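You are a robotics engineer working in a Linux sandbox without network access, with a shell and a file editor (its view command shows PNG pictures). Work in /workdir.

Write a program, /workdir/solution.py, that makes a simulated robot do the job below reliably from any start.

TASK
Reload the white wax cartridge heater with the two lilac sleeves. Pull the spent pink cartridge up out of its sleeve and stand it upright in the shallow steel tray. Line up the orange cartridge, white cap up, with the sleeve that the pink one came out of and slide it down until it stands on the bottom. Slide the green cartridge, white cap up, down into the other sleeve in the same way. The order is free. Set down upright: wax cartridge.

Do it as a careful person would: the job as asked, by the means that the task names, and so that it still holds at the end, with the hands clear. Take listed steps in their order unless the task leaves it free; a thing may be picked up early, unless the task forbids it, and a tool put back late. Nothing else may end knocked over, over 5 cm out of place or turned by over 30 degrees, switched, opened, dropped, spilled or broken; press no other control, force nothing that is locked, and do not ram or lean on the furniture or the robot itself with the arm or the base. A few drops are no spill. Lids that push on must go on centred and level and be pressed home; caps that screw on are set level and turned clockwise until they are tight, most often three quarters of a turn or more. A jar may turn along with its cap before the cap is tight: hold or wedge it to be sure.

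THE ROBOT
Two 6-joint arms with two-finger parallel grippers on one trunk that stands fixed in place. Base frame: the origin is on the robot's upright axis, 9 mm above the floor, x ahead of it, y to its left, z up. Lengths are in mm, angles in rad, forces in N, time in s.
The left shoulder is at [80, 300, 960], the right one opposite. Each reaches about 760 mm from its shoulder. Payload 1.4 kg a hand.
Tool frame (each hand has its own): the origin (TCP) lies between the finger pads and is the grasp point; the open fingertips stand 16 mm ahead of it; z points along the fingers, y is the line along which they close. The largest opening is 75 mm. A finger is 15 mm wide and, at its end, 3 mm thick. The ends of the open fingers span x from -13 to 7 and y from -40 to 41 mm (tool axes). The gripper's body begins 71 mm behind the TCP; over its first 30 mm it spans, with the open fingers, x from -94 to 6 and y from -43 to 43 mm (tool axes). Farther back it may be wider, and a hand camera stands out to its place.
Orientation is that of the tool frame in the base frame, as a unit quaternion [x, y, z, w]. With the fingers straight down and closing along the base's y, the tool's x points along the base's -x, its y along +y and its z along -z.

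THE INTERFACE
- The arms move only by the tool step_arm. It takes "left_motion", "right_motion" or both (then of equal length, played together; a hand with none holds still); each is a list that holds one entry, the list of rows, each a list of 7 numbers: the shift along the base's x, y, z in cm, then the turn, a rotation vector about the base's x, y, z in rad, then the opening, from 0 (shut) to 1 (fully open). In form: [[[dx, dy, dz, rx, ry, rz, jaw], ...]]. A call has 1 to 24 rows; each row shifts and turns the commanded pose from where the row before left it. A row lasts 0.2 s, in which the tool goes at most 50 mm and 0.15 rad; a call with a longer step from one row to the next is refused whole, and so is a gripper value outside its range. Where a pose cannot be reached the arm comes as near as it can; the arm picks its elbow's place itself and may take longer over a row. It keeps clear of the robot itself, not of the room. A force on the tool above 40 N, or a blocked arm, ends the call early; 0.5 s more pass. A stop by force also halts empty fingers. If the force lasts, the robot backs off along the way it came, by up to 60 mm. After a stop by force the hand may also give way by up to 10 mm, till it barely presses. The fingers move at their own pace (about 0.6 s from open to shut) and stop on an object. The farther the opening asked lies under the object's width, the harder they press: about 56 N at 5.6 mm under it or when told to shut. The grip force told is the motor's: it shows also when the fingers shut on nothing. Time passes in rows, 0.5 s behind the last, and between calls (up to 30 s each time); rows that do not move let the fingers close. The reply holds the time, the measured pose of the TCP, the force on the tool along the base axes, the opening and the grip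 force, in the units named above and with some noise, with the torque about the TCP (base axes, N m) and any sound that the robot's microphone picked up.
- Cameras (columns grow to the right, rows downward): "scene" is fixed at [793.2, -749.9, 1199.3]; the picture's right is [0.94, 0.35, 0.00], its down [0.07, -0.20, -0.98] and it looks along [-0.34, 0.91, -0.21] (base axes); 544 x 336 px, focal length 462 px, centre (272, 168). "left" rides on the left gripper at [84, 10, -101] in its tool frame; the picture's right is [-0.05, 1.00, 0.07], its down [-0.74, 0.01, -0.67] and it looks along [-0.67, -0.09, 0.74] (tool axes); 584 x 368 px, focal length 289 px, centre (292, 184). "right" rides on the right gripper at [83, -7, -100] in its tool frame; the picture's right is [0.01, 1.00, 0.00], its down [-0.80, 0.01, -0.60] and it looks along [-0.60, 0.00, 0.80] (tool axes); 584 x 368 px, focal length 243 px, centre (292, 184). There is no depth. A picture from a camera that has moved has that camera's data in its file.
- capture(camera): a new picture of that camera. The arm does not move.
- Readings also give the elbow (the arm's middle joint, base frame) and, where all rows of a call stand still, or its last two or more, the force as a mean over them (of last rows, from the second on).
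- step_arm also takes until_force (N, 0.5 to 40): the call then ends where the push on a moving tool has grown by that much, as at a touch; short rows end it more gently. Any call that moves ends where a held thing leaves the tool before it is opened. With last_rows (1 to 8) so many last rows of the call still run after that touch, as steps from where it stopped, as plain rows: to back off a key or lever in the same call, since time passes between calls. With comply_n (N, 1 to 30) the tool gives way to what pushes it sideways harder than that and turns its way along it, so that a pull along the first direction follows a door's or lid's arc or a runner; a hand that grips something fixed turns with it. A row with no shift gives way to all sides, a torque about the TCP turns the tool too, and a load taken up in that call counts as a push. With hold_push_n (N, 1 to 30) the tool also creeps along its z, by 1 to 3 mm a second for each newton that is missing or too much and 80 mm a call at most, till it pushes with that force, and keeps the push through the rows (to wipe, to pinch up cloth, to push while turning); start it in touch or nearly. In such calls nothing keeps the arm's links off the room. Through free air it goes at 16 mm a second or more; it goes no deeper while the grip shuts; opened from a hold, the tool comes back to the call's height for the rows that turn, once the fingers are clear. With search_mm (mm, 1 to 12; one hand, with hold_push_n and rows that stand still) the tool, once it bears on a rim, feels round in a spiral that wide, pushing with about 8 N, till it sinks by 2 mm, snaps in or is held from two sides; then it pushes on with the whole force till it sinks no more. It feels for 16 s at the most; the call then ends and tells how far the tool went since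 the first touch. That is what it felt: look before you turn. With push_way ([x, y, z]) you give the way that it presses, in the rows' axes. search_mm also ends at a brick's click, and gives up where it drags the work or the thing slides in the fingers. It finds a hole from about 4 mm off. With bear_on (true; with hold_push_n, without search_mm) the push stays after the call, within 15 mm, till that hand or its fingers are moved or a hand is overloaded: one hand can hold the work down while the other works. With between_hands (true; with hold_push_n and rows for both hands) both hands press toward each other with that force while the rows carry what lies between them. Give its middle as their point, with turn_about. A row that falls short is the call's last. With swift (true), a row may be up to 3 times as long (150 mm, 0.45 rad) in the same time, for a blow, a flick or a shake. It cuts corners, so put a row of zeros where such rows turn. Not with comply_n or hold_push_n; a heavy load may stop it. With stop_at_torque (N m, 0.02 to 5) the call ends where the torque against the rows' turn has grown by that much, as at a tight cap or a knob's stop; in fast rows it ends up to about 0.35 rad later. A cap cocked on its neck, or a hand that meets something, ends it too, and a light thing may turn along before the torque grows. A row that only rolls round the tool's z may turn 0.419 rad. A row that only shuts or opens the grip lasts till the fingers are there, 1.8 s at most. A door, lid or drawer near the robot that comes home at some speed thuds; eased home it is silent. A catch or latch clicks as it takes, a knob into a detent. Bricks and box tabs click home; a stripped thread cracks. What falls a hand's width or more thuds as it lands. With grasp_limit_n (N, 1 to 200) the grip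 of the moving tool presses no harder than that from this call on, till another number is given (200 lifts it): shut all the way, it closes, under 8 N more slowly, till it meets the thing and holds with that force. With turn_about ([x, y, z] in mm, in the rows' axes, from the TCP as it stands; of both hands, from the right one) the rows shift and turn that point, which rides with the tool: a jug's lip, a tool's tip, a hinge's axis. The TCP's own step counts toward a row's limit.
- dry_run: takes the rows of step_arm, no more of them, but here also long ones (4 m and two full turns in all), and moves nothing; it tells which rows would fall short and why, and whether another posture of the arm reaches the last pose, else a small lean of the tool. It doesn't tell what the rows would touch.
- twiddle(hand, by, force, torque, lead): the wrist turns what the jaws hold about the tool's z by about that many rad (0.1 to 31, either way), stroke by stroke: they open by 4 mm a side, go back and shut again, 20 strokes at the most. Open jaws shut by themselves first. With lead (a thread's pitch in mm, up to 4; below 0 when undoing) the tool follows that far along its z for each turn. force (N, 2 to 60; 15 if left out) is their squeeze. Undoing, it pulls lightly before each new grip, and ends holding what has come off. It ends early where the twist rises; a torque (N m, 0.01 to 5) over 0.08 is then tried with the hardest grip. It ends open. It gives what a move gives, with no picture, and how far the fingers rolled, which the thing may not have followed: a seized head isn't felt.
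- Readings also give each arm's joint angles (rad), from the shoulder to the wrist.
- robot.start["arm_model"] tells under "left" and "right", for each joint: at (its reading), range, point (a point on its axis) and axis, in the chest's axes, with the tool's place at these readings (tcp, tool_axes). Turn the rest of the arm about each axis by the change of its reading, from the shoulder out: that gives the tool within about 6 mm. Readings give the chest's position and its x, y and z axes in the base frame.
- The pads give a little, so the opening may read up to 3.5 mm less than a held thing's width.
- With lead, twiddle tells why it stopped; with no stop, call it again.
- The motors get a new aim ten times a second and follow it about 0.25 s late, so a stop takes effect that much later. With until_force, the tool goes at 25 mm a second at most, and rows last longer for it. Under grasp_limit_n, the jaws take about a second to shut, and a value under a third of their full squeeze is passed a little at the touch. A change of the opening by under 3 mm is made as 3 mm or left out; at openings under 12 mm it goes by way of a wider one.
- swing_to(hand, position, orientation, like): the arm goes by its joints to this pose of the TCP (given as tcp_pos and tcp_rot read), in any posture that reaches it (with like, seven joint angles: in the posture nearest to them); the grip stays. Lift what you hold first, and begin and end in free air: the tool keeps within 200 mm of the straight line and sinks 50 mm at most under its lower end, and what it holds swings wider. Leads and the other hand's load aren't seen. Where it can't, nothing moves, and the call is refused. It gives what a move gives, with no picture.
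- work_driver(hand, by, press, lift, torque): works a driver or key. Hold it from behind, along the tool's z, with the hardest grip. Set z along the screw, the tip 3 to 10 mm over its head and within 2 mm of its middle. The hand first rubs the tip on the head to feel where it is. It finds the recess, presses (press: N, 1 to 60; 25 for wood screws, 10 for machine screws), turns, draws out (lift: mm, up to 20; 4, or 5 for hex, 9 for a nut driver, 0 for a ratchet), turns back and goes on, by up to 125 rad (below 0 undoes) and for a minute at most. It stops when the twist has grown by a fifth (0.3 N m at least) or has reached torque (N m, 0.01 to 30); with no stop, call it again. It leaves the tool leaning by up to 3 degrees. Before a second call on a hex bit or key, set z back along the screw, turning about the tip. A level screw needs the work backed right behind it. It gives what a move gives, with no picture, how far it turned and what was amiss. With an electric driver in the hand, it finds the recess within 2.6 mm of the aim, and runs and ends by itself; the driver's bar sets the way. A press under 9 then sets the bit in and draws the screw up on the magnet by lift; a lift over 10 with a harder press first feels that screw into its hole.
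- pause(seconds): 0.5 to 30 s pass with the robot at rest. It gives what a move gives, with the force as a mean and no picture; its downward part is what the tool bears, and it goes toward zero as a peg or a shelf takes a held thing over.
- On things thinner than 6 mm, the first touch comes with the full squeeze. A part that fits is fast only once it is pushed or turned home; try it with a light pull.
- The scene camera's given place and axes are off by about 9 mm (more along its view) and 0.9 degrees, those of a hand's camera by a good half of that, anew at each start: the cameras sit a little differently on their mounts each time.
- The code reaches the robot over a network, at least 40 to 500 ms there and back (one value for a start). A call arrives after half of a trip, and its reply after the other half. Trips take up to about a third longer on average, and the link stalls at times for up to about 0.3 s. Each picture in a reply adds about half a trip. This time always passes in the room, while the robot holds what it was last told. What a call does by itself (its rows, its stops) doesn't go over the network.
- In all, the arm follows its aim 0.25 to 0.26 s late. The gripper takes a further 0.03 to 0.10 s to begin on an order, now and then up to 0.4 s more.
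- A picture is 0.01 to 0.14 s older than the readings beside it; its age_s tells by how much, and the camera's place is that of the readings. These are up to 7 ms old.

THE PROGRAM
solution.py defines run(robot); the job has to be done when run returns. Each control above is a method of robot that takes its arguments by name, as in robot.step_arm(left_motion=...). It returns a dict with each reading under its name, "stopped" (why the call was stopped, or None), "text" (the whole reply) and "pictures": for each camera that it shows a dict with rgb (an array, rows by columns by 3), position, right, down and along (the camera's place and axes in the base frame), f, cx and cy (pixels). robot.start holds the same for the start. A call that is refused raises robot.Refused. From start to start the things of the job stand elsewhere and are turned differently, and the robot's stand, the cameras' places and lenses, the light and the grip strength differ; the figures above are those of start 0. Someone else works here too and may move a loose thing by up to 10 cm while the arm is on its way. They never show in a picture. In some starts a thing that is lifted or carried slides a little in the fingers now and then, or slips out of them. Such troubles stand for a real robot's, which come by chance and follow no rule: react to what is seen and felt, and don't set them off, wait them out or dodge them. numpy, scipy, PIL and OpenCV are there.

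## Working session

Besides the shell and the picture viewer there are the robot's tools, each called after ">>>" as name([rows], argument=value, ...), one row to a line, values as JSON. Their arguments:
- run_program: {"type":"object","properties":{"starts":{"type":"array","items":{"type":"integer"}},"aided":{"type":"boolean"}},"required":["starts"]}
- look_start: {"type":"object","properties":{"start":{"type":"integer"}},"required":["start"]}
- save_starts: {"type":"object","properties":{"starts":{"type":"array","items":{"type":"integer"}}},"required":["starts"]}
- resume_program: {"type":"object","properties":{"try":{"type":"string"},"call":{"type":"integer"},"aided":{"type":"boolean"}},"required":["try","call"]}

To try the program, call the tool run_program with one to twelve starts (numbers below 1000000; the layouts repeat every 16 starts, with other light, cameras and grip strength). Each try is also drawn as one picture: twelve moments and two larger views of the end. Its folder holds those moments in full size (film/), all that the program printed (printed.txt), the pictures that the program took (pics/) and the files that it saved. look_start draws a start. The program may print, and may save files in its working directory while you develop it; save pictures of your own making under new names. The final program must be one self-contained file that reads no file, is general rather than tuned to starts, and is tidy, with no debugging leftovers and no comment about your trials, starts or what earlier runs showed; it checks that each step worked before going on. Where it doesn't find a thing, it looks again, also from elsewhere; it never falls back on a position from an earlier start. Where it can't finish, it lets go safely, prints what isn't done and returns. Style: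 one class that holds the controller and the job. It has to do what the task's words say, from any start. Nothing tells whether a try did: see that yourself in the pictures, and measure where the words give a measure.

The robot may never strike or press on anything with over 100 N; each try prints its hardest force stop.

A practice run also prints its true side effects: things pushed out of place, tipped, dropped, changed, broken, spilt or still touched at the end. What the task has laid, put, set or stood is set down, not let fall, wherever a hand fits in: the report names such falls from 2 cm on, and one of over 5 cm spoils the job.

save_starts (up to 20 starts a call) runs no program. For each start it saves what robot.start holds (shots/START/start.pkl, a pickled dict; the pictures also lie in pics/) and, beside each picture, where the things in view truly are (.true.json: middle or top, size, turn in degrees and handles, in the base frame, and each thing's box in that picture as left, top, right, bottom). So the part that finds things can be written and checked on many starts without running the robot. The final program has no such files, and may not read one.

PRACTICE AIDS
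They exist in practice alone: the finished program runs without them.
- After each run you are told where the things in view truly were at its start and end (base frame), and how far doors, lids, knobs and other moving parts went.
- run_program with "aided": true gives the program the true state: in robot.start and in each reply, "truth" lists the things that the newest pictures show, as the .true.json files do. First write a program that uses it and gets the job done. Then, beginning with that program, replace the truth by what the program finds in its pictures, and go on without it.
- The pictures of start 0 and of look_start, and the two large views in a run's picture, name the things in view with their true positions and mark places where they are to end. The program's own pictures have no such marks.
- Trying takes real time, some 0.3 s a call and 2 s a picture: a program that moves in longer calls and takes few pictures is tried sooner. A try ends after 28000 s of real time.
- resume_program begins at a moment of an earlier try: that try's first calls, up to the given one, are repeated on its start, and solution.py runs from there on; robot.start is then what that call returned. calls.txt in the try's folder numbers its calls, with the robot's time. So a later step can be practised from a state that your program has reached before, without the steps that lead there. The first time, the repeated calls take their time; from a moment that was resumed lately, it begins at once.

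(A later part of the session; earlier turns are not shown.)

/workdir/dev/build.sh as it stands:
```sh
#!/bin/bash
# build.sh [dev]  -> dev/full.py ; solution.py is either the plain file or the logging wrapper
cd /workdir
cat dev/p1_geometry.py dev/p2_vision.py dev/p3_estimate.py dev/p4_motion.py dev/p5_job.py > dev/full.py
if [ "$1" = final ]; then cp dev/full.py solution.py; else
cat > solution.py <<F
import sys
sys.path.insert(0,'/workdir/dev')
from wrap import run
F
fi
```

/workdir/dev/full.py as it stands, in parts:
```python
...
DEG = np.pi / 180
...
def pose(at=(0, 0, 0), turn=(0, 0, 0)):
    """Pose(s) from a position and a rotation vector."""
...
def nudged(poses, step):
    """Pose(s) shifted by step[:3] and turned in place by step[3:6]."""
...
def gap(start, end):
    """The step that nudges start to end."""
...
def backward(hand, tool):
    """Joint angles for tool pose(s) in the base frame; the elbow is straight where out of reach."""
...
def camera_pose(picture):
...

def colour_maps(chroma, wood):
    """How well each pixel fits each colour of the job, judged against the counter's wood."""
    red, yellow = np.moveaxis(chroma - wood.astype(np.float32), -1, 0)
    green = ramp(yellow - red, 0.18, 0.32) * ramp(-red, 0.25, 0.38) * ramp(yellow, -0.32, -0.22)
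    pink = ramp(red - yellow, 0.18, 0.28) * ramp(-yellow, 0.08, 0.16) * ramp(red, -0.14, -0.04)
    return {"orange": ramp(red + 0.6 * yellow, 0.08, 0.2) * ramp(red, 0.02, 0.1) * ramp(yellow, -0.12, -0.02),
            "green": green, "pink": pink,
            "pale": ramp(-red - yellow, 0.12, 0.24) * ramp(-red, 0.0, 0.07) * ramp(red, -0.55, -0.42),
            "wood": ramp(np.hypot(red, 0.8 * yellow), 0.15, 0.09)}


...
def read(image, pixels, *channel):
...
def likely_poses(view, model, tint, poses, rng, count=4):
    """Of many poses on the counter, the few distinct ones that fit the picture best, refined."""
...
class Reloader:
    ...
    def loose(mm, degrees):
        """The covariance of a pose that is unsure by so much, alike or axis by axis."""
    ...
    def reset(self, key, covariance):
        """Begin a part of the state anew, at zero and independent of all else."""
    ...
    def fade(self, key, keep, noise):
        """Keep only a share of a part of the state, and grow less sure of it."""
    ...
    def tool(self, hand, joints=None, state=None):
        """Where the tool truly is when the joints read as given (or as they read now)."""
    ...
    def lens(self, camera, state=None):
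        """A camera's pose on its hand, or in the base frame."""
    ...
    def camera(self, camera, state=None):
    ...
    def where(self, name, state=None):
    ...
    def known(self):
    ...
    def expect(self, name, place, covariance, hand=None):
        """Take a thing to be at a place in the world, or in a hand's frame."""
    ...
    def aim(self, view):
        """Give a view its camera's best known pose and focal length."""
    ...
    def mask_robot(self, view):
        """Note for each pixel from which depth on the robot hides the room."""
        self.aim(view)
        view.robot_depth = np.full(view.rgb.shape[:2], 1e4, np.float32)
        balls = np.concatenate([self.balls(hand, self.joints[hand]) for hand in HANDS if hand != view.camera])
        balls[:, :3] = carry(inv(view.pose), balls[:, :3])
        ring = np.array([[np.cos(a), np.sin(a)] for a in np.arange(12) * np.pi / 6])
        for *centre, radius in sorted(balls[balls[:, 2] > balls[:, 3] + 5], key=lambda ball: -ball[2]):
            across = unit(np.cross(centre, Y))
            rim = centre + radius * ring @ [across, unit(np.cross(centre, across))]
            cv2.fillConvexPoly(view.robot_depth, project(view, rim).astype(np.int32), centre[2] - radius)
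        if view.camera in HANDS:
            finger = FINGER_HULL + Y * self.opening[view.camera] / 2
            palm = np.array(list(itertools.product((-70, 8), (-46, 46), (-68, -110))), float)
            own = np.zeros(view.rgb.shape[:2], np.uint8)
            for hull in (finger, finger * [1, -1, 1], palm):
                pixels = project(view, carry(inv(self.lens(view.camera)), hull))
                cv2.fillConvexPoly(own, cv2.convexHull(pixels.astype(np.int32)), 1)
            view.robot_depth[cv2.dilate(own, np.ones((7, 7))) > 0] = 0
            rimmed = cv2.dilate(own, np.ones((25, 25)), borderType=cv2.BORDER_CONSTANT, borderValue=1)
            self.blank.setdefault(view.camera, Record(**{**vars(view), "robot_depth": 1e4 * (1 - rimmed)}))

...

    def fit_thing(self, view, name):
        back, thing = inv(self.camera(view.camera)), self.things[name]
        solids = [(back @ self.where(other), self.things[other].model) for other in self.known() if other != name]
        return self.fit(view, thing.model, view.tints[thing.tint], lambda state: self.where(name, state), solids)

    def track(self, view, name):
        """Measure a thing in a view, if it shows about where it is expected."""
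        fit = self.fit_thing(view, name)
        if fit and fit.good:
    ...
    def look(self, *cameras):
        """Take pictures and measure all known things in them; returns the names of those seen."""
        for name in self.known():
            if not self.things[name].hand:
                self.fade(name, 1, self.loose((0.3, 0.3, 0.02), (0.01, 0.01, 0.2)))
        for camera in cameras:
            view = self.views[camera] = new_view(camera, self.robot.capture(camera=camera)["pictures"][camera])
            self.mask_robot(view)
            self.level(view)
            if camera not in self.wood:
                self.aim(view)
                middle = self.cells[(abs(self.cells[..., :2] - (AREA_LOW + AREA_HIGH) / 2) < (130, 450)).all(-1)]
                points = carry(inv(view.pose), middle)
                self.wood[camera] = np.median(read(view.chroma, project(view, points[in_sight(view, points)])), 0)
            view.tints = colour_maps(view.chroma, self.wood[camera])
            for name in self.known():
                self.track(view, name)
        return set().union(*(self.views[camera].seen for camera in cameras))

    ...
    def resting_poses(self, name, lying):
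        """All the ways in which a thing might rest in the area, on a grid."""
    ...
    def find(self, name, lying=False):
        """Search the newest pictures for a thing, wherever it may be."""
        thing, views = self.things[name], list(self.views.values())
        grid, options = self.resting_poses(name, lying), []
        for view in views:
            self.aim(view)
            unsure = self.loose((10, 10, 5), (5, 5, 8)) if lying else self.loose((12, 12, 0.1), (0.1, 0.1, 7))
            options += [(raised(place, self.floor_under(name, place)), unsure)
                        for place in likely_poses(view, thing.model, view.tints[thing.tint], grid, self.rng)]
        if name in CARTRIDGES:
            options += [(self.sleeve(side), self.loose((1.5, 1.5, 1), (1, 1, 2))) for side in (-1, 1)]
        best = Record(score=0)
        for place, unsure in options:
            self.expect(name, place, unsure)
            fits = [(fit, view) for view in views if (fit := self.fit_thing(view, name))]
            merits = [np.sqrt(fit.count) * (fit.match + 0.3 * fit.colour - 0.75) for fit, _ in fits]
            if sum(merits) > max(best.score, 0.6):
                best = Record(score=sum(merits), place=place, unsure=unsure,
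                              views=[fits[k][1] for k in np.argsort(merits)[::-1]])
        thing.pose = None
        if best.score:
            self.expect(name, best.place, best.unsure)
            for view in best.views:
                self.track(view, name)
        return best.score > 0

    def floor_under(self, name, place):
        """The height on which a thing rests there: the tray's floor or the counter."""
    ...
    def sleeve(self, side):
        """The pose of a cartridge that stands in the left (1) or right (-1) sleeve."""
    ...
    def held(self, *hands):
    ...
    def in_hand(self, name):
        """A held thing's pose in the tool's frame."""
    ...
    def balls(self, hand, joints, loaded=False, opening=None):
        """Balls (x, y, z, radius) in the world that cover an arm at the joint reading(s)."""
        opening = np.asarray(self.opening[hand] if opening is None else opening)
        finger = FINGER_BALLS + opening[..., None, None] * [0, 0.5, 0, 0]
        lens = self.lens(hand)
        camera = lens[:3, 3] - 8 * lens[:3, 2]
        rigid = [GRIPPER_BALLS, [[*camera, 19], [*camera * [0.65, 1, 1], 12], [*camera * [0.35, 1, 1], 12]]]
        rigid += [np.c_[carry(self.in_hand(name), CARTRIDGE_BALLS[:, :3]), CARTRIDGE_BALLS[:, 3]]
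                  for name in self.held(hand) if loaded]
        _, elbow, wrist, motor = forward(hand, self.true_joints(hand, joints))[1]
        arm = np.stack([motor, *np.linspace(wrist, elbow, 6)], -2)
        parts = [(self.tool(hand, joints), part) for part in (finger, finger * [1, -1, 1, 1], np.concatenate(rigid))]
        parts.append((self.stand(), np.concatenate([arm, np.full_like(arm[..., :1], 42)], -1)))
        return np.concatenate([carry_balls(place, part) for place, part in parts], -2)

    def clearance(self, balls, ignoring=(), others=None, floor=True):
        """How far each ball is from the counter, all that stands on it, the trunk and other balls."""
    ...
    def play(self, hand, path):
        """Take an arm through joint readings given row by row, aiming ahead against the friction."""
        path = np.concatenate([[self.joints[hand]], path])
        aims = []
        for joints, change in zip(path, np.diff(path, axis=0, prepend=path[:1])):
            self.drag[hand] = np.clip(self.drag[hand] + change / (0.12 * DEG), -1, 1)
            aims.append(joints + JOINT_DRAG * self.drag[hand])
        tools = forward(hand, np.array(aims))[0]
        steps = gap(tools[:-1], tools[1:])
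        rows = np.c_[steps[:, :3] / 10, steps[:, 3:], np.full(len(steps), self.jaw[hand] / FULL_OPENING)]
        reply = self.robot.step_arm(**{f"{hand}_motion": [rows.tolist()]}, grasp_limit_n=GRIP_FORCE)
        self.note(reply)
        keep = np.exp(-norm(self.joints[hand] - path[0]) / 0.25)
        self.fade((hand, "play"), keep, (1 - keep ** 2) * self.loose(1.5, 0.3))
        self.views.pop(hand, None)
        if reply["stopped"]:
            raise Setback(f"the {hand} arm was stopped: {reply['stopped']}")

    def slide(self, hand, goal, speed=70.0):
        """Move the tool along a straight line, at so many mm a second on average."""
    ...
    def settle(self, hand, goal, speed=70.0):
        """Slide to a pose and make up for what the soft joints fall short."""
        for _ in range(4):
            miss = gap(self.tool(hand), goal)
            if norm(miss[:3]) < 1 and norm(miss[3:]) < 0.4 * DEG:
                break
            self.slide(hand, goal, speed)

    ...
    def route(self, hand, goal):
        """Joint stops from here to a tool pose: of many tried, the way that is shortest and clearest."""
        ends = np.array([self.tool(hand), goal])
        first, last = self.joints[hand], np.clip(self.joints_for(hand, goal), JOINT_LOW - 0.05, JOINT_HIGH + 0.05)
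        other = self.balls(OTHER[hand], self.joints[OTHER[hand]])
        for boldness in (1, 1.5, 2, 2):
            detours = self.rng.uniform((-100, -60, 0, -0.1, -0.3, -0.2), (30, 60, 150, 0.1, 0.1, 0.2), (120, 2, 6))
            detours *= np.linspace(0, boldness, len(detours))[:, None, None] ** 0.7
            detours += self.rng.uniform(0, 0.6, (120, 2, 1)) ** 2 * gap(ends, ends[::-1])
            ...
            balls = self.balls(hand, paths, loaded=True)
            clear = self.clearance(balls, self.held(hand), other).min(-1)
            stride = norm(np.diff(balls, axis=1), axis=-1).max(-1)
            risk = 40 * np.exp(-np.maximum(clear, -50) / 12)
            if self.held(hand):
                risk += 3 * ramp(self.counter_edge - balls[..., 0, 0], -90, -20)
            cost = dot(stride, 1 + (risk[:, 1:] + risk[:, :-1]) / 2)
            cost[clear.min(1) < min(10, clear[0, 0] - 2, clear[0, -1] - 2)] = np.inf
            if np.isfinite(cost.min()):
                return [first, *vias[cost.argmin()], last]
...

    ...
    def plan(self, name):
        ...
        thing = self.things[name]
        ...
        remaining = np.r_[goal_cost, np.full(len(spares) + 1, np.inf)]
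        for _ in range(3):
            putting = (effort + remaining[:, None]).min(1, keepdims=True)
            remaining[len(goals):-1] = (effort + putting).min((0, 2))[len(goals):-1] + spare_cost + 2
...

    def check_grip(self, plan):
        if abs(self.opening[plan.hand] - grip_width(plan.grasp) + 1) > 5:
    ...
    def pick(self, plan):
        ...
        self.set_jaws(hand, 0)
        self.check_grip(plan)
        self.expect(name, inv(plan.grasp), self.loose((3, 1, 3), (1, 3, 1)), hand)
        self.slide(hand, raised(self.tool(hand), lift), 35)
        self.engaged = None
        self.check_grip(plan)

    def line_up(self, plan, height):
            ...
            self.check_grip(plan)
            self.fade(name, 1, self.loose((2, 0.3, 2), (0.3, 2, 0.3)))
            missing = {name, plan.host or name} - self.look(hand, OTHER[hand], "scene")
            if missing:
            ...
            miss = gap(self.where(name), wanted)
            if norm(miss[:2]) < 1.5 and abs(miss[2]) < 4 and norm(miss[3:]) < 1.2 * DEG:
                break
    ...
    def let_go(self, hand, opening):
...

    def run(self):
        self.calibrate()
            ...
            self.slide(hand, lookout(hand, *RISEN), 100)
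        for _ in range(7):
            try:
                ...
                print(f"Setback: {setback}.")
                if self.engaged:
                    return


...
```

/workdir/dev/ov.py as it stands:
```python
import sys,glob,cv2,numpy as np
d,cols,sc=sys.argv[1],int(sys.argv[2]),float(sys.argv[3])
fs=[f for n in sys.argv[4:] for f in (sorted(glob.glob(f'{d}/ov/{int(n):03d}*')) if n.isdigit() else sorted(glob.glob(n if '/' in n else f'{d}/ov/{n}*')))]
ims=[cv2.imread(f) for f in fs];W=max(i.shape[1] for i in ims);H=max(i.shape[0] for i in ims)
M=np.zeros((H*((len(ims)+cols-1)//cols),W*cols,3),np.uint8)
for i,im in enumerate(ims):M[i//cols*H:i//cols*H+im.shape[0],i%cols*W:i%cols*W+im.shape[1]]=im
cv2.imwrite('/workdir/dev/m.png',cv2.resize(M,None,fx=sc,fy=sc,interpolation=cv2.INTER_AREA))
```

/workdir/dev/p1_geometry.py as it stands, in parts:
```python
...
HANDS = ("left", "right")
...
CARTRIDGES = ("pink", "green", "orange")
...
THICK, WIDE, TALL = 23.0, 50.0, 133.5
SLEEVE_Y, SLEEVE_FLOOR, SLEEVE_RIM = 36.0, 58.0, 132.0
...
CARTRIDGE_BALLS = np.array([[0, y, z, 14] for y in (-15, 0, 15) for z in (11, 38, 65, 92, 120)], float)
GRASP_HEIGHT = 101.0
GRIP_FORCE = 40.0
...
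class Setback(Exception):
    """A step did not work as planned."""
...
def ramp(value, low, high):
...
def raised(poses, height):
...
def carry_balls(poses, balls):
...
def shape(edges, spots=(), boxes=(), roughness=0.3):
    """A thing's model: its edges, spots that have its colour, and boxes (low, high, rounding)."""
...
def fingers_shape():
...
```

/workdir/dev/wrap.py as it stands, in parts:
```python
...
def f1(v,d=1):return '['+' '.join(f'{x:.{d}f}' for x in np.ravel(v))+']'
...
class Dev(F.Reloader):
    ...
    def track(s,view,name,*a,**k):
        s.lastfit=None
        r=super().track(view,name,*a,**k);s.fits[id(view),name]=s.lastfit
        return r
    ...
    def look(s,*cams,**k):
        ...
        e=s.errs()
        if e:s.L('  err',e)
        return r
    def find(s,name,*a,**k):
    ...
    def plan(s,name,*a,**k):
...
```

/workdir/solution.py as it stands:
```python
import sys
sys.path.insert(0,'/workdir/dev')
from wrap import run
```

View /workdir/runs/006_start5/film.png

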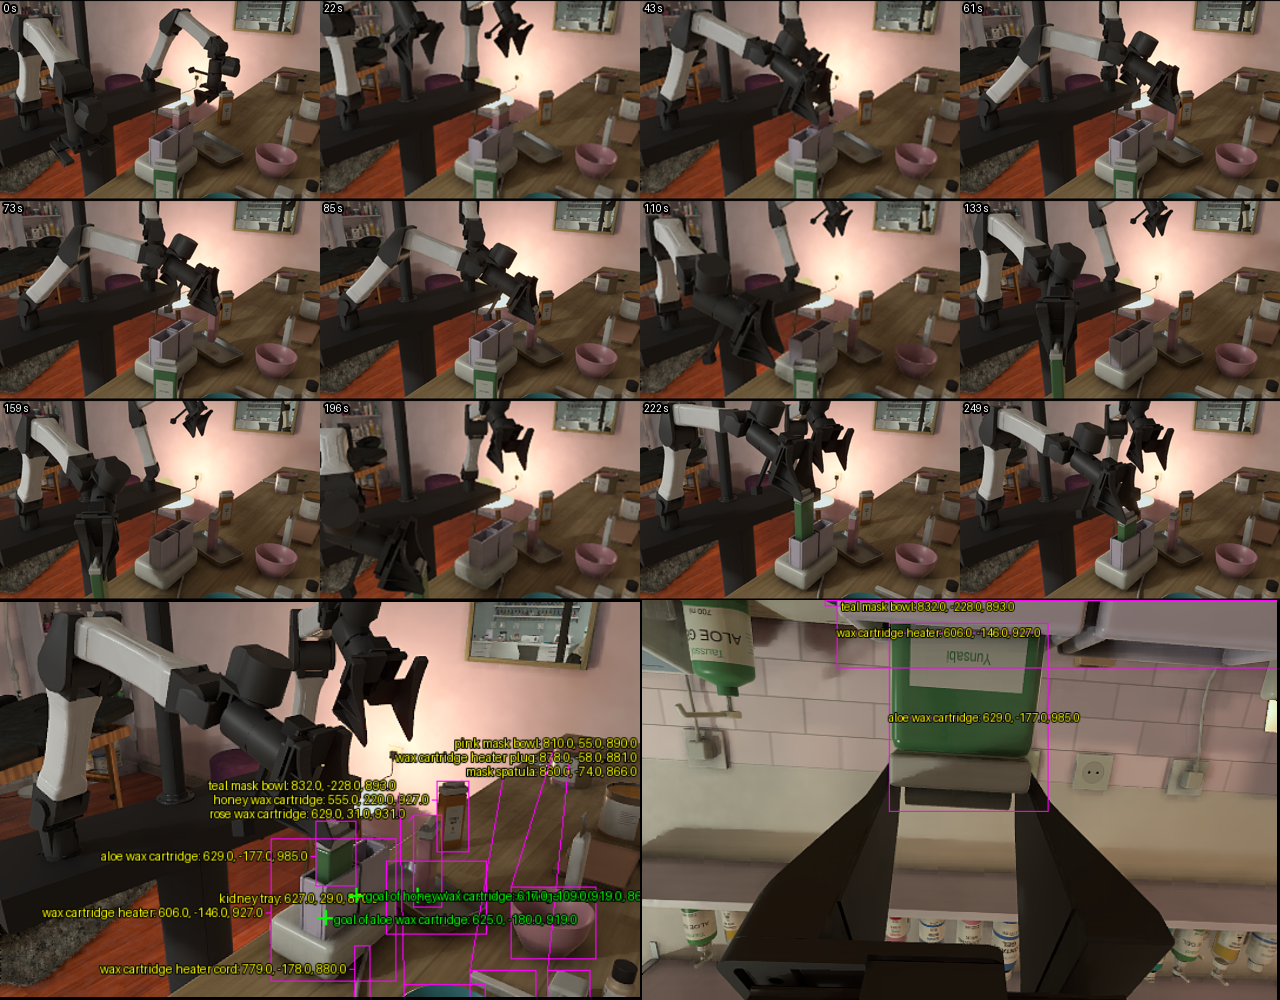

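```bash
cd /workdir && awk '$1>=100 && $1<=167' runs/006_start5/dbg.txt | grep -v "play r 2" | sed -E 's/(heater|tray|pink|orange)[^ ]*\[[^]]*\][^ ]* ?//g; s/(heater|tray|pink|orange)[+-][^ ]* ?//g' | cut -c1-140; ls runs/006_start5/ov | tr '\n' ' '
```

```text
101 t=138   look 99r: green+m0.79c0.90n25s0
101 t=138   look 100l: 
101 t=138   look 101s: green+m0.68c1.00n21s10 
101 t=138   err green[-12 -1 1]y4t1/1 
103 t=142   play r 3 at [558.6 -427.4 133.9] off [-0.1 -0.9 0.7] [0.1 -0.1 -0.3] F [-2 -0 -1] o 22.6 40.4  
107 t=143   look 105r: green+m0.80c0.92n25s1
107 t=143   look 106l: 
107 t=143   look 107s: green+m0.62c1.00n23s0 
107 t=143   err green[-11 1 -0]y4t1/1 
114 t=149   look 112r: green+m0.82c1.00n25s0
114 t=149   look 113l: 
114 t=149   look 114s: green+m0.57c1.00n20s5 
114 t=149   err green[-11 -1 -1]y5t1/2 
119 t=158   play r 7 at [558.9 -428.7 113.1] off [-1.1 -0.1 1.5] [0.2 -0.2 -0.2] F [-4 -0 1] o 22.6 40.4  
119 t=158 LINE_UP 10
122 t=158   look 120r: green+m0.81c0.90n25s0
122 t=158   look 121l: 
122 t=158   look 122s: green+m0.64c1.00n18s0 
122 t=158   err green[-10 -0 -1]y5t0/3 
123 t=161   play r 6 at [559.8 -427.8 99.3] off [-0.1 0.6 0.8] [-0.2 0.2 0.2] F [0 0 2] o 22.6 39.8  
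125 t=161   look 124r: green+m0.82c0.80n25s0
125 t=161   look 125l: 
125 t=161   err green[-10 1 -1]y5t0/3 
125 t=161 LET_GO right 53.0
126 t=163   play r 3 at [560.7 -428.0 100.5] off [0.8 -0.4 1.2] [0.0 -0.3 -0.0] F [-1 0 1] o 52.7 0.0  
127 t=166   play r 9 at [521.1 -379.5 137.2] off [3.7 -2.0 1.5] [-0.5 -0.6 -0.0] F [6 -0 1] o 52.7 0.1  
127 t=166 SURVEY
127 t=166  route left clear [249 237 237] via [306 353 291 326 266 280 345 210 275]
128 t=169   play l 10 at [345.1 209.3 274.7] off [0.1 -1.0 -0.8] [-0.5 0.1 0.0] F [-1 2 -1] o 75.0 0.1  
128 t=169  route right clear [24 24 250] via [485 -349 182 378 -247 266 345 -210 275]
129 t=174   play r 18 at [344.3 -209.8 279.1] off [-0.7 0.3 3.9] [0.4 -0.3 -0.5] F [-3 -2 -4] o 74.7 0.1  
132 t=174   look 130l: 
132 t=174   look 131r: green+m0.83c0.99n32s10 
132 t=174   look 132s: green+m0.74c1.00n27s2 
132 t=174   err green[-8 1 2]y0t0/0 
132 t=174   refr 132s: green+m0.74c1.00n27s2 
132 t=174   refr 130l: 
132 t=174   refr 131r: green+m0.83c0.99n32s10 
132 t=174   err green[-8 1 2]y0t0/0 stand [-6.3 -3.0]
132 t=174 PLAN green right w 50.0 pitch 25 from [561 -422 100] 39 to heater [592 -246 159] 0 cost 0.35 1.7s
132 t=174  route left clear [237 108 108] via [397 141 265 518 -17 245 530 -33 243]
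133 t=181   play l 15 at [531.1 -33.8 247.7] off [1.1 -1.1 3.3] [-0.2 -0.5 0.3] F [-7 5 -5] o 75.0 0.0  
133 t=181 PICK
133 t=181  route right clear [136 42 42] via [400 -279 242 454 -458 148 509 -465 132]
134 t=185   play r 17 at [508.0 -465.3 133.6] off [-0.6 -0.4 1.1] [-0.5 -0.3 -0.3] F [-1 0 -0] o 66.7 0.0  
135 t=185   look 135r: green+m0.83c1.00n51s1 
135 t=185   err green[-8 1 3]y0t0/0 
136 t=187   play r 4 at [526.6 -449.4 122.3] off [0.3 0.8 1.3] [0.4 0.1 0.5] F [-5 1 0] o 66.7 0.1  
140 t=191   look 140r: green+m0.77c1.00n59s1 
140 t=191   err green[-8 1 3]y0t0/0 
141 t=193   play r 5 at [560.3 -422.0 106.0] off [-1.5 0.3 5.6] [-0.1 -0.2 -0.2] F [-6 3 -1] o 66.7 0.0  
143 t=194   look 143r: green+m0.76c1.00n67s0 
143 t=194   err green[-8 1 3]y1t0/0 
148 t=202   play r 3 at [561.0 -422.4 99.0] off [-0.4 0.2 -0.1] [0.1 0.3 -0.1] F [-2 2 0] o 49.6 40.3  
149 t=204   play r 8 at [559.7 -421.4 135.8] off [-1.1 0.4 -4.5] [0.6 1.1 0.1] F [-2 1 -3] o 49.3 39.4  
149 t=204 PUT
151 t=204   look 150r: green-m0.42c0.00n53s1 
151 t=204   look 151l: green-m0.65c0.39n20s5
151 t=204   err green[-8 -2 31]y1t1/3 
151 t=204  route right clear [32 19 19] via [546 -399 255 580 -257 323 591 -245 255]
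152 t=211 LINE_UP 86.0
155 t=211   look 153r: green-m0.72c0.00n53s5
155 t=211   look 154l: green-m0.64c0.40n31s2
155 t=211   look 155s: green+m0.68c0.60n33s3 
155 t=211   err green[-7 2 34]y-0t2/1 
162 t=217   look 160r: green-m0.70c0.00n51s2
162 t=217   look 161l: green-m0.60c0.40n31s1
162 t=217   look 162s: green+m0.66c0.60n34s1 
162 t=217   err green[-6 -1 34]y-1t1/1 
167 t=220   look 165r: green-m0.67c0.00n52s1
167 t=220   look 166l: green-m0.58c0.43n30s2
167 t=220   look 167s: green+m0.60c0.59n32s1 
167 t=220   err green[-10 2 34]y-1t1/2 
005l.jpg 006r.jpg 007s.jpg 010l.jpg 011r.jpg 012s.jpg 015r.jpg 018r.jpg 023r.jpg 030r.jpg 031l.jpg 033r.jpg 034l.jpg 035s.jpg 040r.jpg 041l.jpg 042s.jpg 047r.jpg 048l.jpg 049s.jpg 054r.jpg 055l.jpg 056s.jpg 058r.jpg 059l.jpg 060s.jpg 062r.jpg 063l.jpg 064s.jpg 066r.jpg 067l.jpg 072l.jpg 073r.jpg 074s.jpg 077r.jpg 082r.jpg 085r.jpg 089r.jpg 090l.jpg 092r.jpg 093l.jpg 094s.jpg 099r.jpg 100l.jpg 101s.jpg 105r.jpg 106l.jpg 107s.jpg 112r.jpg 113l.jpg 114s.jpg 120r.jpg 121l.jpg 122s.jpg 124r.jpg 125l.jpg 130l.jpg 131r.jpg 132s.jpg 135r.jpg 140r.jpg 143r.jpg 150r.jpg 151l.jpg 153r.jpg 154l.jpg 155s.jpg 160r.jpg 161l.jpg 162s.jpg 165r.jpg 166l.jpg 167s.jpg 172r.jpg 173l.jpg 174s.jpg 180r.jpg 181l.jpg 182s.jpg 187r.jpg 188l.jpg 189s.jpg 191r.jpg 192l.jpg map.png 
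```

```bash
cd /workdir && python3 dev/ov.py runs/006_start5 3 0.48 30 34 89 120 143 150 153 154 155; python3 - <<'E'
import pickle
L=pickle.load(open('/workdir/runs/006_start5/log.pkl','rb'))
print(L[149][2]['text'])
E
```

```text
time_s: 204.2
left_tcp_pos: [538.6, 22.1, 1117.9]
left_tcp_rot: [0.127, 0.874, -0.086, 0.46]
left_force: [-4.7, 3.7, -5.1]
left_ft_torque: [-0.03, -0.04, 0.05]
left_opening: 75.0
left_gripper_force: 0.0
left_joint angles: [0.572, 0.518, 0.0, 0.881, 0.78, 1.772, 0.178]
left_elbow: [186.9, 218.1, 1189.0]
right_tcp_pos: [612.2, -357.9, 1003.3]
right_tcp_rot: [-0.355, 0.766, 0.17, 0.508]
right_force: [-2.1, 0.6, -3.0]
right_ft_torque: [-0.03, -0.09, 0.04]
right_opening: 49.3
right_gripper_force: 39.4
right_joint angles: [-0.309, 0.606, 0.0, 1.255, 0.482, 0.658, -0.766]
right_elbow: [221.9, -351.9, 1177.0]
right joints allow a turn about the tool's z of: [2.793, -1.222]
chest position: [0.1, -0.2, 959.9]
chest axes: [[1.0, 0.0, 0.0], [0.0, 1.0, 0.0], [0.0, 0.0, 1.0]]
```

View /workdir/dev/m.png

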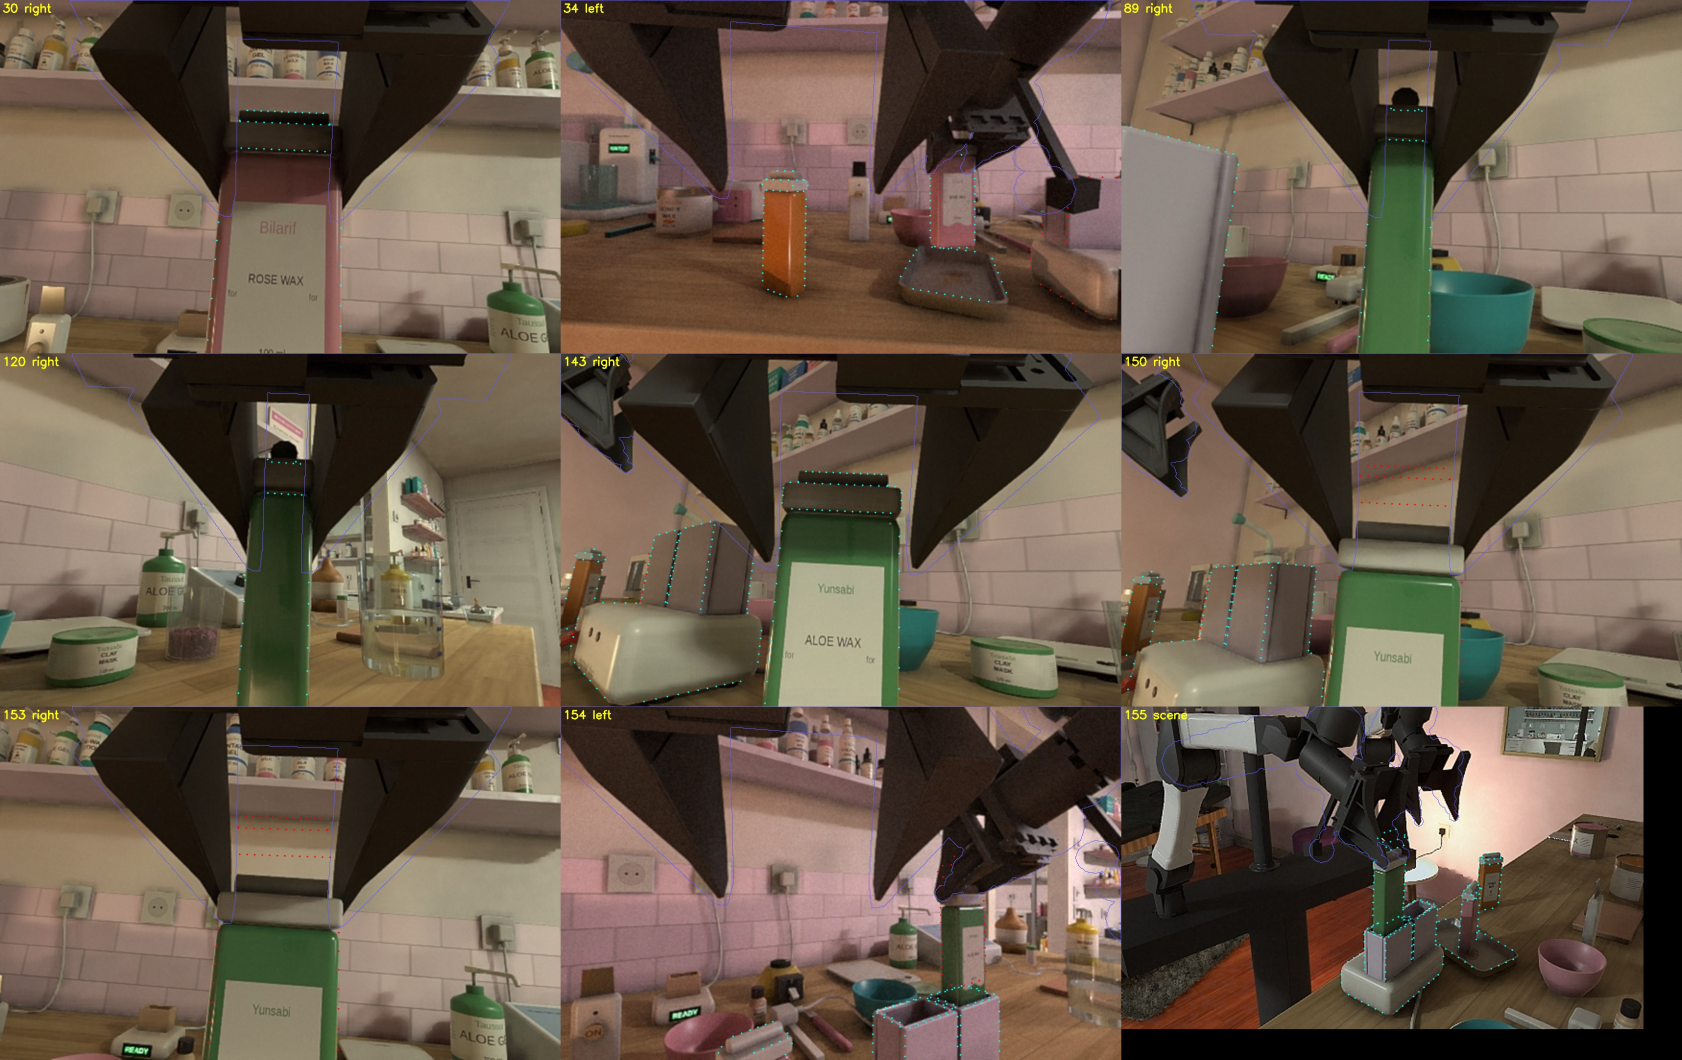

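```bash
cd /workdir && cat > dev/ctl.py <<'E'
import sys,pickle;sys.path.insert(0,'/workdir/dev')
from full import *
def series(run,h):
    L=pickle.load(open(run+'/log.pkl','rb'))
    T=lambda r:pose(r[h+'_tcp_pos'],Rotation.from_quat(r[h+'_tcp_rot']).as_rotvec())
    C=T(L[0][2]);out=[(0,0,backward(h,C),backward(h,C),np.zeros((1,6)),L[0][2])]
    for i,(k,kw,r) in enumerate(L):
        if k=='step_arm' and h+'_motion' in kw:
            P=[]
            for row in kw[h+'_motion'][0]:C=nudged(C,np.array(row[:6])*[10,10,10,1,1,1]);P.append(C)
            out.append((i,len(P),backward(h,C),backward(h,T(r)),backward(h,np.array(P)),r))
    return out
if __name__=='__main__':
    S=series(sys.argv[1],sys.argv[2])
    for a,b in list(zip(S,S[1:]))[int(sys.argv[3]):int(sys.argv[4])]:
        print(f'{b[0]:3d} {b[1]:2d}',' | '.join(f'{(b[2][j]-a[2][j])/DEG:5.2f} {(b[3][j]-a[3][j])/DEG:5.2f} e{(b[2][j]-b[3][j])/DEG:5.2f}' for j in range(4)))
E
python3 dev/ctl.py runs/006_start5 right 3 36
```

```text
 14 10 -3.58 -2.93 e-0.36 | -7.22 -7.41 e 0.59 | 42.38 41.76 e 0.37 | -63.57 -63.86 e-0.36
 16  3 -1.47 -1.70 e-0.13 |  4.83  4.76 e 0.66 | -4.35 -3.25 e-0.73 | -1.40 -1.44 e-0.32
 17  2  0.43  0.32 e-0.03 |  0.05  0.22 e 0.49 | -0.22 -0.46 e-0.49 | -0.01  0.13 e-0.45
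 19  5 -2.06 -1.79 e-0.29 | 10.02  9.92 e 0.59 | -9.29 -9.44 e-0.35 | -0.57 -1.09 e 0.06
 20  2 -0.16 -0.18 e-0.27 |  0.05  0.11 e 0.53 |  1.25 -0.02 e 0.92 |  0.21  0.47 e-0.20
 21  2  0.05 -0.06 e-0.16 | -0.37 -0.05 e 0.20 |  0.46  0.79 e 0.59 | -0.67 -0.46 e-0.41
 22  2  0.18  0.13 e-0.11 | -0.17  0.02 e 0.02 | -1.15 -0.16 e-0.40 |  0.06 -0.11 e-0.23
 24  2 -0.26 -0.10 e-0.27 | -0.69 -0.01 e-0.67 |  0.46 -0.03 e 0.09 | -0.14  0.03 e-0.40
 25  2 -0.02 -0.09 e-0.21 | -0.25 -0.08 e-0.85 |  0.59  0.42 e 0.27 | -0.12 -0.37 e-0.15
 26  2  0.15  0.18 e-0.24 | -0.16  0.02 e-1.03 | -1.12 -0.53 e-0.33 |  1.00  0.81 e 0.03
 27  2 -0.21 -0.14 e-0.31 | -0.19 -0.25 e-0.97 |  1.09  0.32 e 0.44 | -1.34 -0.80 e-0.50
 28  3  0.00  0.06 e-0.37 |  0.00 -0.13 e-0.84 |  0.00  0.49 e-0.05 |  0.00 -0.51 e 0.01
 29 15  0.00 -0.34 e-0.03 |  2.85  1.83 e 0.18 | -25.83 -24.89 e-0.99 | 23.71 24.64 e-0.92
 32 20 11.04 11.38 e-0.37 | 16.37 16.33 e 0.22 | -0.85 -1.73 e-0.11 | -16.26 -15.81 e-1.37
 36  3 -0.41 -0.47 e-0.31 | -1.09  0.02 e-0.89 |  2.95  2.40 e 0.44 | -3.26 -2.10 e-2.54
 37  2  0.11  0.06 e-0.27 | -0.21  0.03 e-1.13 |  0.39  0.63 e 0.20 | -0.99 -1.53 e-1.99
 38  2 -0.06 -0.05 e-0.27 | -0.23 -0.01 e-1.35 | -1.14 -0.21 e-0.73 |  1.41  1.01 e-1.60
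 39  2  0.06  0.03 e-0.24 | -0.14 -0.08 e-1.41 | -0.20 -0.58 e-0.35 | -1.08 -0.69 e-1.99
 43  2  0.09  0.00 e-0.16 | -0.23 -0.24 e-1.41 |  1.26  1.09 e-0.18 |  1.39  0.51 e-1.11
 44  2  0.05  0.08 e-0.19 |  0.74  0.03 e-0.70 | -1.81 -1.04 e-0.95 |  0.24  0.50 e-1.37
 45  2 -0.16 -0.07 e-0.27 |  0.42 -0.05 e-0.23 |  0.56  0.07 e-0.47 | -0.94 -0.15 e-2.17
 46  2  0.02 -0.06 e-0.19 |  0.17 -0.01 e-0.05 |  0.19 -0.01 e-0.27 | -0.13 -0.56 e-1.74
 50  2  0.16  0.12 e-0.15 | -0.03  0.17 e-0.24 |  1.17  1.34 e-0.44 | -0.44 -0.73 e-1.45
 51  2 -0.16 -0.11 e-0.19 | -0.49 -0.21 e-0.51 | -1.65 -1.33 e-0.76 |  1.21  1.25 e-1.49
 52  2  0.09  0.16 e-0.25 |  0.34  0.20 e-0.37 |  1.61  0.72 e 0.14 | -1.61 -1.06 e-2.05
 53  2 -0.25 -0.19 e-0.31 | -0.46 -0.11 e-0.72 | -0.28 -0.02 e-0.12 |  1.06  0.55 e-1.54
 57  6  0.11  0.02 e-0.22 |  0.89  0.16 e 0.00 |  4.21  3.37 e 0.72 | -5.25 -4.20 e-2.59
 61  3  0.07  0.04 e-0.20 |  0.36  0.20 e 0.17 |  0.72  1.03 e 0.41 | -0.64 -0.94 e-2.28
 65  6  0.10  0.01 e-0.11 |  0.64  0.54 e 0.28 |  1.58  1.56 e 0.44 | -2.10 -2.55 e-1.84
 68  3  0.00  0.06 e-0.17 |  0.00  0.08 e 0.20 |  0.00 -0.07 e 0.50 |  0.00 -0.82 e-1.02
 69  9  2.57  2.17 e 0.22 | -17.53 -16.46 e-0.87 | 20.22 20.70 e 0.03 | -3.05 -4.04 e-0.03
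 71 15 -10.82 -10.12 e-0.48 | -27.32 -27.94 e-0.24 | -19.78 -19.52 e-0.24 | 78.13 77.94 e 0.16
 76 18 -32.57 -33.28 e 0.23 | 30.75 29.64 e 0.87 | 15.26 14.84 e 0.19 | -69.87 -69.32 e-0.39
```

```bash
cd /workdir && python3 - <<'E'
import sys,pickle;sys.path.insert(0,'/workdir/dev')
from full import *
np.set_printoptions(precision=2,suppress=True,linewidth=200)
L=pickle.load(open('runs/006_start5/log.pkl','rb'));h='right'
T=lambda r:pose(r[h+'_tcp_pos'],Rotation.from_quat(r[h+'_tcp_rot']).as_rotvec())
M=inv(T(L[0][2]))@camera_pose(L[0][2]['pictures'][h])
print({k:v for k,v in L[15][2]['pictures'][h].items() if k!='rgb'},L[15][2].keys(),L[15][2]['text'])
for i,(k,kw,r) in enumerate(L[:110]):
    if k=='step_arm':
        if h+'_motion' not in kw and i>3:print(i,'idle',(backward(h,T(r))-backward(h,last))/DEG,gap(last,T(r))[:3])
        else:last=T(r);n=len(kw.get(h+'_motion',[[]])[0])
    if k=='capture' and h in r['pictures']:
        P=camera_pose(r['pictures'][h])@inv(M);print(i,n,(backward(h,P)-backward(h,last))/DEG,gap(last,P)[:3])
E
```

```text
{'position': array([ 419.1, -130.8, 1032.3]), 'right': array([-0.12,  0.99, -0.1 ]), 'down': array([-0.28,  0.06,  0.96]), 'along': array([0.95, 0.14, 0.27]), 'f': 293.5, 'cx': 292.0, 'cy': 184.0, 'age_s': 0.043} dict_keys(['stopped', 'text', 'taken', 'truth', 'pictures']) taken
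6 8 [-0.    0.12 -0.22  0.14 -0.02 -0.03] [ 0.18 -0.    0.34]
8 idle [ 0.02  0.01 -0.01  0.   -0.01  0.02] [0.  0.1 0. ]
11 7 [ 0.02 -0.07  0.13 -0.12  0.   -0.06] [-0.01  0.12 -0.06]
13 idle [ 0.03 -0.15  0.23 -0.19 -0.05 -0.  ] [-0.1  0.   0.1]
15 10 [-0.1  -0.   -0.12  0.17  0.03 -0.09] [ 0.25 -0.83  0.4 ]
18 2 [-0.03 -0.01  0.07 -0.13  0.07 -0.06] [ 0.17 -0.12 -0.07]
23 2 [-0.02 -0.05  0.15 -0.2   0.1  -0.12] [-0.    0.03  0.03]
30 15 [ 0.04  0.03 -0.01 -0.1  -0.07 -0.11] [0.19 0.26 0.11]
33 20 [-0.09  0.06 -0.02  0.06  0.22 -0.2 ] [ 0.35 -0.45 -0.73]
40 2 [-0.02  0.02 -0.06 -0.01  0.15 -0.18] [0.13 0.23 0.19]
47 2 [ 0.05  0.08 -0.11  0.13 -0.06 -0.13] [-0.15  0.22 -0.44]
54 2 [ 0.02  0.12 -0.15 -0.   -0.01 -0.11] [ 0.3   0.4  -0.11]
58 6 [ 0.04  0.03 -0.07  0.   -0.02 -0.16] [-0.01  0.32  0.21]
62 3 [-0.05  0.01 -0.03 -0.01  0.17 -0.15] [ 0.21 -0.05  0.13]
66 6 [ 0.02  0.06 -0.16  0.14  0.03 -0.13] [0.05 0.25 0.09]
70 idle [ 0.03  0.06 -0.1   0.13 -0.13 -0.01] [ 0.   0.  -0.3]
73 15 [-0.    0.   -0.03  0.03  0.09 -0.04] [-0.15  0.18  0.05]
75 idle [0. 0. 0. 0. 0. 0.] [0. 0. 0.]
77 18 [ 0.08  0.06 -0.14  0.25 -0.02 -0.22] [-0.01  0.6  -0.34]
82 2 [-0.05  0.06 -0.13  0.14 -0.09 -0.15] [ 0.27 -0.87 -0.12]
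85 2 [-0.01  0.04 -0.09  0.08  0.04 -0.16] [ 0.12 -0.14 -0.05]
89 7 [ 0.02  0.08 -0.27  0.29  0.02 -0.22] [0.09 0.14 0.3 ]
92 23 [-0.04 -0.03  0.   -0.03  0.13 -0.08] [ 0.12 -0.08  0.21]
99 2 [ 0.    0.02 -0.   -0.12 -0.   -0.08] [0.28 0.02 0.16]
105 2 [-0.03 -0.15  0.21 -0.2   0.21 -0.12] [-0.13  0.14  0.25]
```

```bash
cd /workdir && cat > dev/ed.py <<'E'
import glob
def rep(old,new,count=1):
    fs=[f for f in sorted(glob.glob('/workdir/dev/p[0-9]_*.py')) if old in open(f).read()]
    assert len(fs)==1,(len(fs),old[:70])
    s=open(fs[0]).read();assert count==0 or s.count(old)==count,(s.count(old),old[:70])
    open(fs[0],'w').write(s.replace(old,new))
def repdef(name,new):
    import re
    for f in sorted(glob.glob('/workdir/dev/p[0-9]_*.py')):
        s=open(f).read();m=re.search(r'^( *)def '+name+r'\(.*\n(?:\1 .*\n|\n(?=\1 ))*',s,re.M)
        if m:open(f,'w').write(s[:m.start()]+new.lstrip('\n')+s[m.end():]);return
    assert 0,name
E
python3 - <<'E'
import sys;sys.path.insert(0,'/workdir/dev')
from ed import *
rep("GRASP_HEIGHT = 101.0","GRASP_HEIGHT = 97.0")
rep("camera = lens[:3, 3] - 8 * lens[:3, 2]","camera = lens[:3, 3] - 14 * lens[:3, 2]")
rep("[[*camera, 19]","[[*camera, 20]")
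rep("if norm(miss[:3]) < 1 and norm(miss[3:]) < 0.4 * DEG:","if norm(miss[:2]) < 1.2 and abs(miss[2]) < 3.5 and norm(miss[3:]) < 0.8 * DEG:")
rep("""        for _ in range(4):
            miss = gap(self.tool(hand), goal)""","""        for _ in range(3):
            miss = gap(self.tool(hand), goal)""")
rep("if norm(miss[:2]) < 1.5 and abs(miss[2]) < 4 and norm(miss[3:]) < 1.2 * DEG:","if norm(miss[:2]) < (1.8 if plan.host == \"heater\" else 5) and abs(miss[2]) < 6 and norm(miss[3:]) < 1.5 * DEG:")
rep("""            clear = self.clearance(balls, self.held(hand), other).min(-1)
            stride = norm(np.diff(balls, axis=1), axis=-1).max(-1)
            risk = 40 * np.exp(-np.maximum(clear, -50) / 12)
            if self.held(hand):
                risk += 3 * ramp(self.counter_edge - balls[..., 0, 0], -90, -20)
""","""            clear = self.clearance(balls, self.held(hand), other).min(-1)
            stride = norm(np.diff(balls, axis=1), axis=-1).max(-1)
            risk = 40 * np.exp(-np.maximum(clear, -50) / 12)
            for name in self.held(hand):  # a load goes well over things, and stays over the counter
                under = carry_balls(self.tool(hand, paths) @ self.in_hand(name), np.array([[0, 0, -15, 25.0]]))
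                risk += 15 * ramp(self.clearance(under, [name], floor=False)[..., 0], 12, -12)
                risk += 3 * ramp(under[..., 0, 0] - self.counter_edge, 90, 20)
""")
repdef("fit_thing",'''
    def fit_thing(self, view, name):
        back, thing = inv(self.camera(view.camera)), self.things[name]
        solids = [(back @ self.where(other), self.things[other].model) for other in self.known() if other != name]
        if thing.hand == view.camera:
            view = unmasked(view)
        return self.fit(view, thing.model, view.tints[thing.tint], lambda state: self.where(name, state), solids)
''')
rep('''def colour_maps(''','''def unmasked(view):
    """A copy of a view in which the robot hides nothing."""
    return Record(**{**vars(view), "robot_depth": np.full(view.rgb.shape[:2], 1e4, np.float32)})


def colour_maps(''')
rep("""        view.robot_depth = np.full(view.rgb.shape[:2], 1e4, np.float32)
        fit = self.fit(view, fingers_shape()""","""        fit = self.fit(unmasked(view), fingers_shape()""")
rep("""            for name in self.known():
                self.track(view, name)
""","""            for name in self.known():
                if self.things[name].hand == camera:
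                    self.find_in_fingers(view, name)
                else:
                    self.track(view, name)
""")
repdef("find",'''
    def choose(self, name, options, views, hand=None):
        """Put a thing at that option (pose, covariance) which the views bear out best, if any."""
        thing, best = self.things[name], Record(score=0.6, option=None)
        self.reset(name, self.loose(1, 1)) if name not in self.slots else None
        before = self.state.copy(), self.covariance.copy(), thing.pose, thing.hand
        for option in options:
            self.expect(name, *option, hand)
            merits = [(np.sqrt(fit.count) * (fit.match + 0.3 * fit.colour - 0.75) - 0.02 * fit.surprise, view)
                      for view in views if (fit := self.fit_thing(view, name))]
            score = sum(merit for merit, _ in merits)
            if score > best.score:
                best = Record(score=score, option=option, merits=merits)
        self.state, self.covariance, thing.pose, thing.hand = before
        if best.option:
            self.expect(name, *best.option, hand)
            for _, view in sorted(best.merits, key=lambda pair: -pair[0]):
                self.track(view, name)
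        return best.option is not None

    def find(self, name, lying=False):
        """Search the newest pictures for a thing, wherever it may be."""
        thing, views = self.things[name], list(self.views.values())
        thing.pose = None
        grid, options = self.resting_poses(name, lying), []
        for view in views:
            self.aim(view)
            unsure = self.loose((10, 10, 5), (5, 5, 8)) if lying else self.loose((12, 12, 0.1), (0.1, 0.1, 7))
            options += [(raised(place, self.floor_under(name, place)), unsure)
                        for place in likely_poses(view, thing.model, view.tints[thing.tint], grid, self.rng)]
        if name in CARTRIDGES:
            options += [(self.sleeve(side), self.loose((1.5, 1.5, 1), (1, 1, 2))) for side in (-1, 1)]
        return self.choose(name, options, views)

    def find_in_fingers(self, view, name):
        """Measure how a cartridge sits between the pads, along which it may have slid and turned."""
        place = self.in_hand(name)
        across = place[:3, abs(place[1, :2]).argmax()]
        place = pose(turn=np.cross(across, Y) * np.sign(across[1])) @ place
        place[1, 3] = 0
        unsure = self.loose((3, 0.6, 3), (0.5, 3, 0.5))
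        lever = np.block([[np.eye(3), np.cross(place[:3, 3], np.eye(3)).T * -1], [np.zeros((3, 3)), np.eye(3)]])
        self.choose(name, [(place @ pose(slid * Z), lever @ unsure @ lever.T) for slid in range(-42, 15, 7)],
                    [view], view.camera)
''')
repdef("check_grip",'''
    def check_grip(self, hand):
        if self.opening[hand] < 6:
            for name in self.held(hand):
                self.things[name].pose = self.things[name].hand = None
            raise Setback(f"the {hand} hand holds nothing")
''')
rep("self.check_grip(plan)\n        self.expect","self.check_grip(hand)\n        self.expect")
rep("""        self.engaged = None
        self.check_grip(plan)
""","""        self.engaged = None
""")
rep("""            self.check_grip(plan)
            self.fade(name, 1, self.loose((2, 0.3, 2), (0.3, 2, 0.3)))
""","")
rep("""        self.fade(name, 1, self.loose((2, 0.3, 2), (0.3, 2, 0.3)))
""","")
rep("""        self.views.pop(hand, None)
""","""        self.views.pop(hand, None)
        self.check_grip(hand)
""")
rep("        self.check_grip(hand)\n        self.expect","        self.expect")
rep("""                if self.engaged:
                    return
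""","""                self.get_clear()
""")
rep('''    def run(self):''','''    def get_clear(self):
        """Take a hand that is at work away from it: upward with its load, or backward if empty."""
        hand = self.engaged
        if hand and self.held(hand):
            place = self.where(*self.held(hand))
            free = SLEEVE_RIM + 20 if place[2, 3] > SLEEVE_FLOOR - 15 else 42
            self.slide(hand, raised(self.tool(hand), max(free - place[2, 3], 5)), 35)
        elif hand:
            self.let_go(hand, WIDE + 16)
        self.engaged = None

    def run(self):''')
rep("for _ in range(7):","for _ in range(12):")
E
sed -i 's/r=super().track(view,name,\*a,\*\*k);s.fits\[id(view),name\]=s.lastfit/r=super().track(view,name,*a,**k);s.fits[id(view),name]=s.lastfit/' dev/wrap.py
python3 - <<'E'
p='/workdir/dev/wrap.py';s=open(p).read()
s=s.replace("        if e:s.L('  err',e)\n","        for n in s.held(*HANDS):e+=' grip'+f1(inv(s.in_hand(n))[:3,3])\n        if e:s.L('  err',e)\n")
open(p,'w').write(s)
E
cat > dev/rep.py <<'E'
# short report of runs: plans, setbacks, slides, relative errors of the held thing
import sys,re,glob,numpy as np
for d in sorted(sum((glob.glob(f'/workdir/runs/{a}*') for a in sys.argv[1:]),[])):
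    print('==',d.split('/')[-1]);g=None
    for l in open(d+'/dbg.txt'):
        l=l.rstrip()
        if 'PLAN' in l:g=97;print(l[:120])
        elif 'SETBACK' in l or (' find ' in l and int(l.split()[0])>12) or (' find ' in l and 'False' in l):print(l[:150])
        elif ' play ' in l and re.search(r'o [\d.-]+ [\d.-]+ +\S',l):print(l[:60],re.search(r'F \[.*',l).group(0)[:200])
        m=re.search(r'grip\[(.*?)\]',l)
        if m:
            z=float(m.group(1).split()[2])
            if abs(z-g)>5:print('   slid',l.split()[0],m.group(0));g=z
E
dev/build.sh
```

```text
(no output)
```

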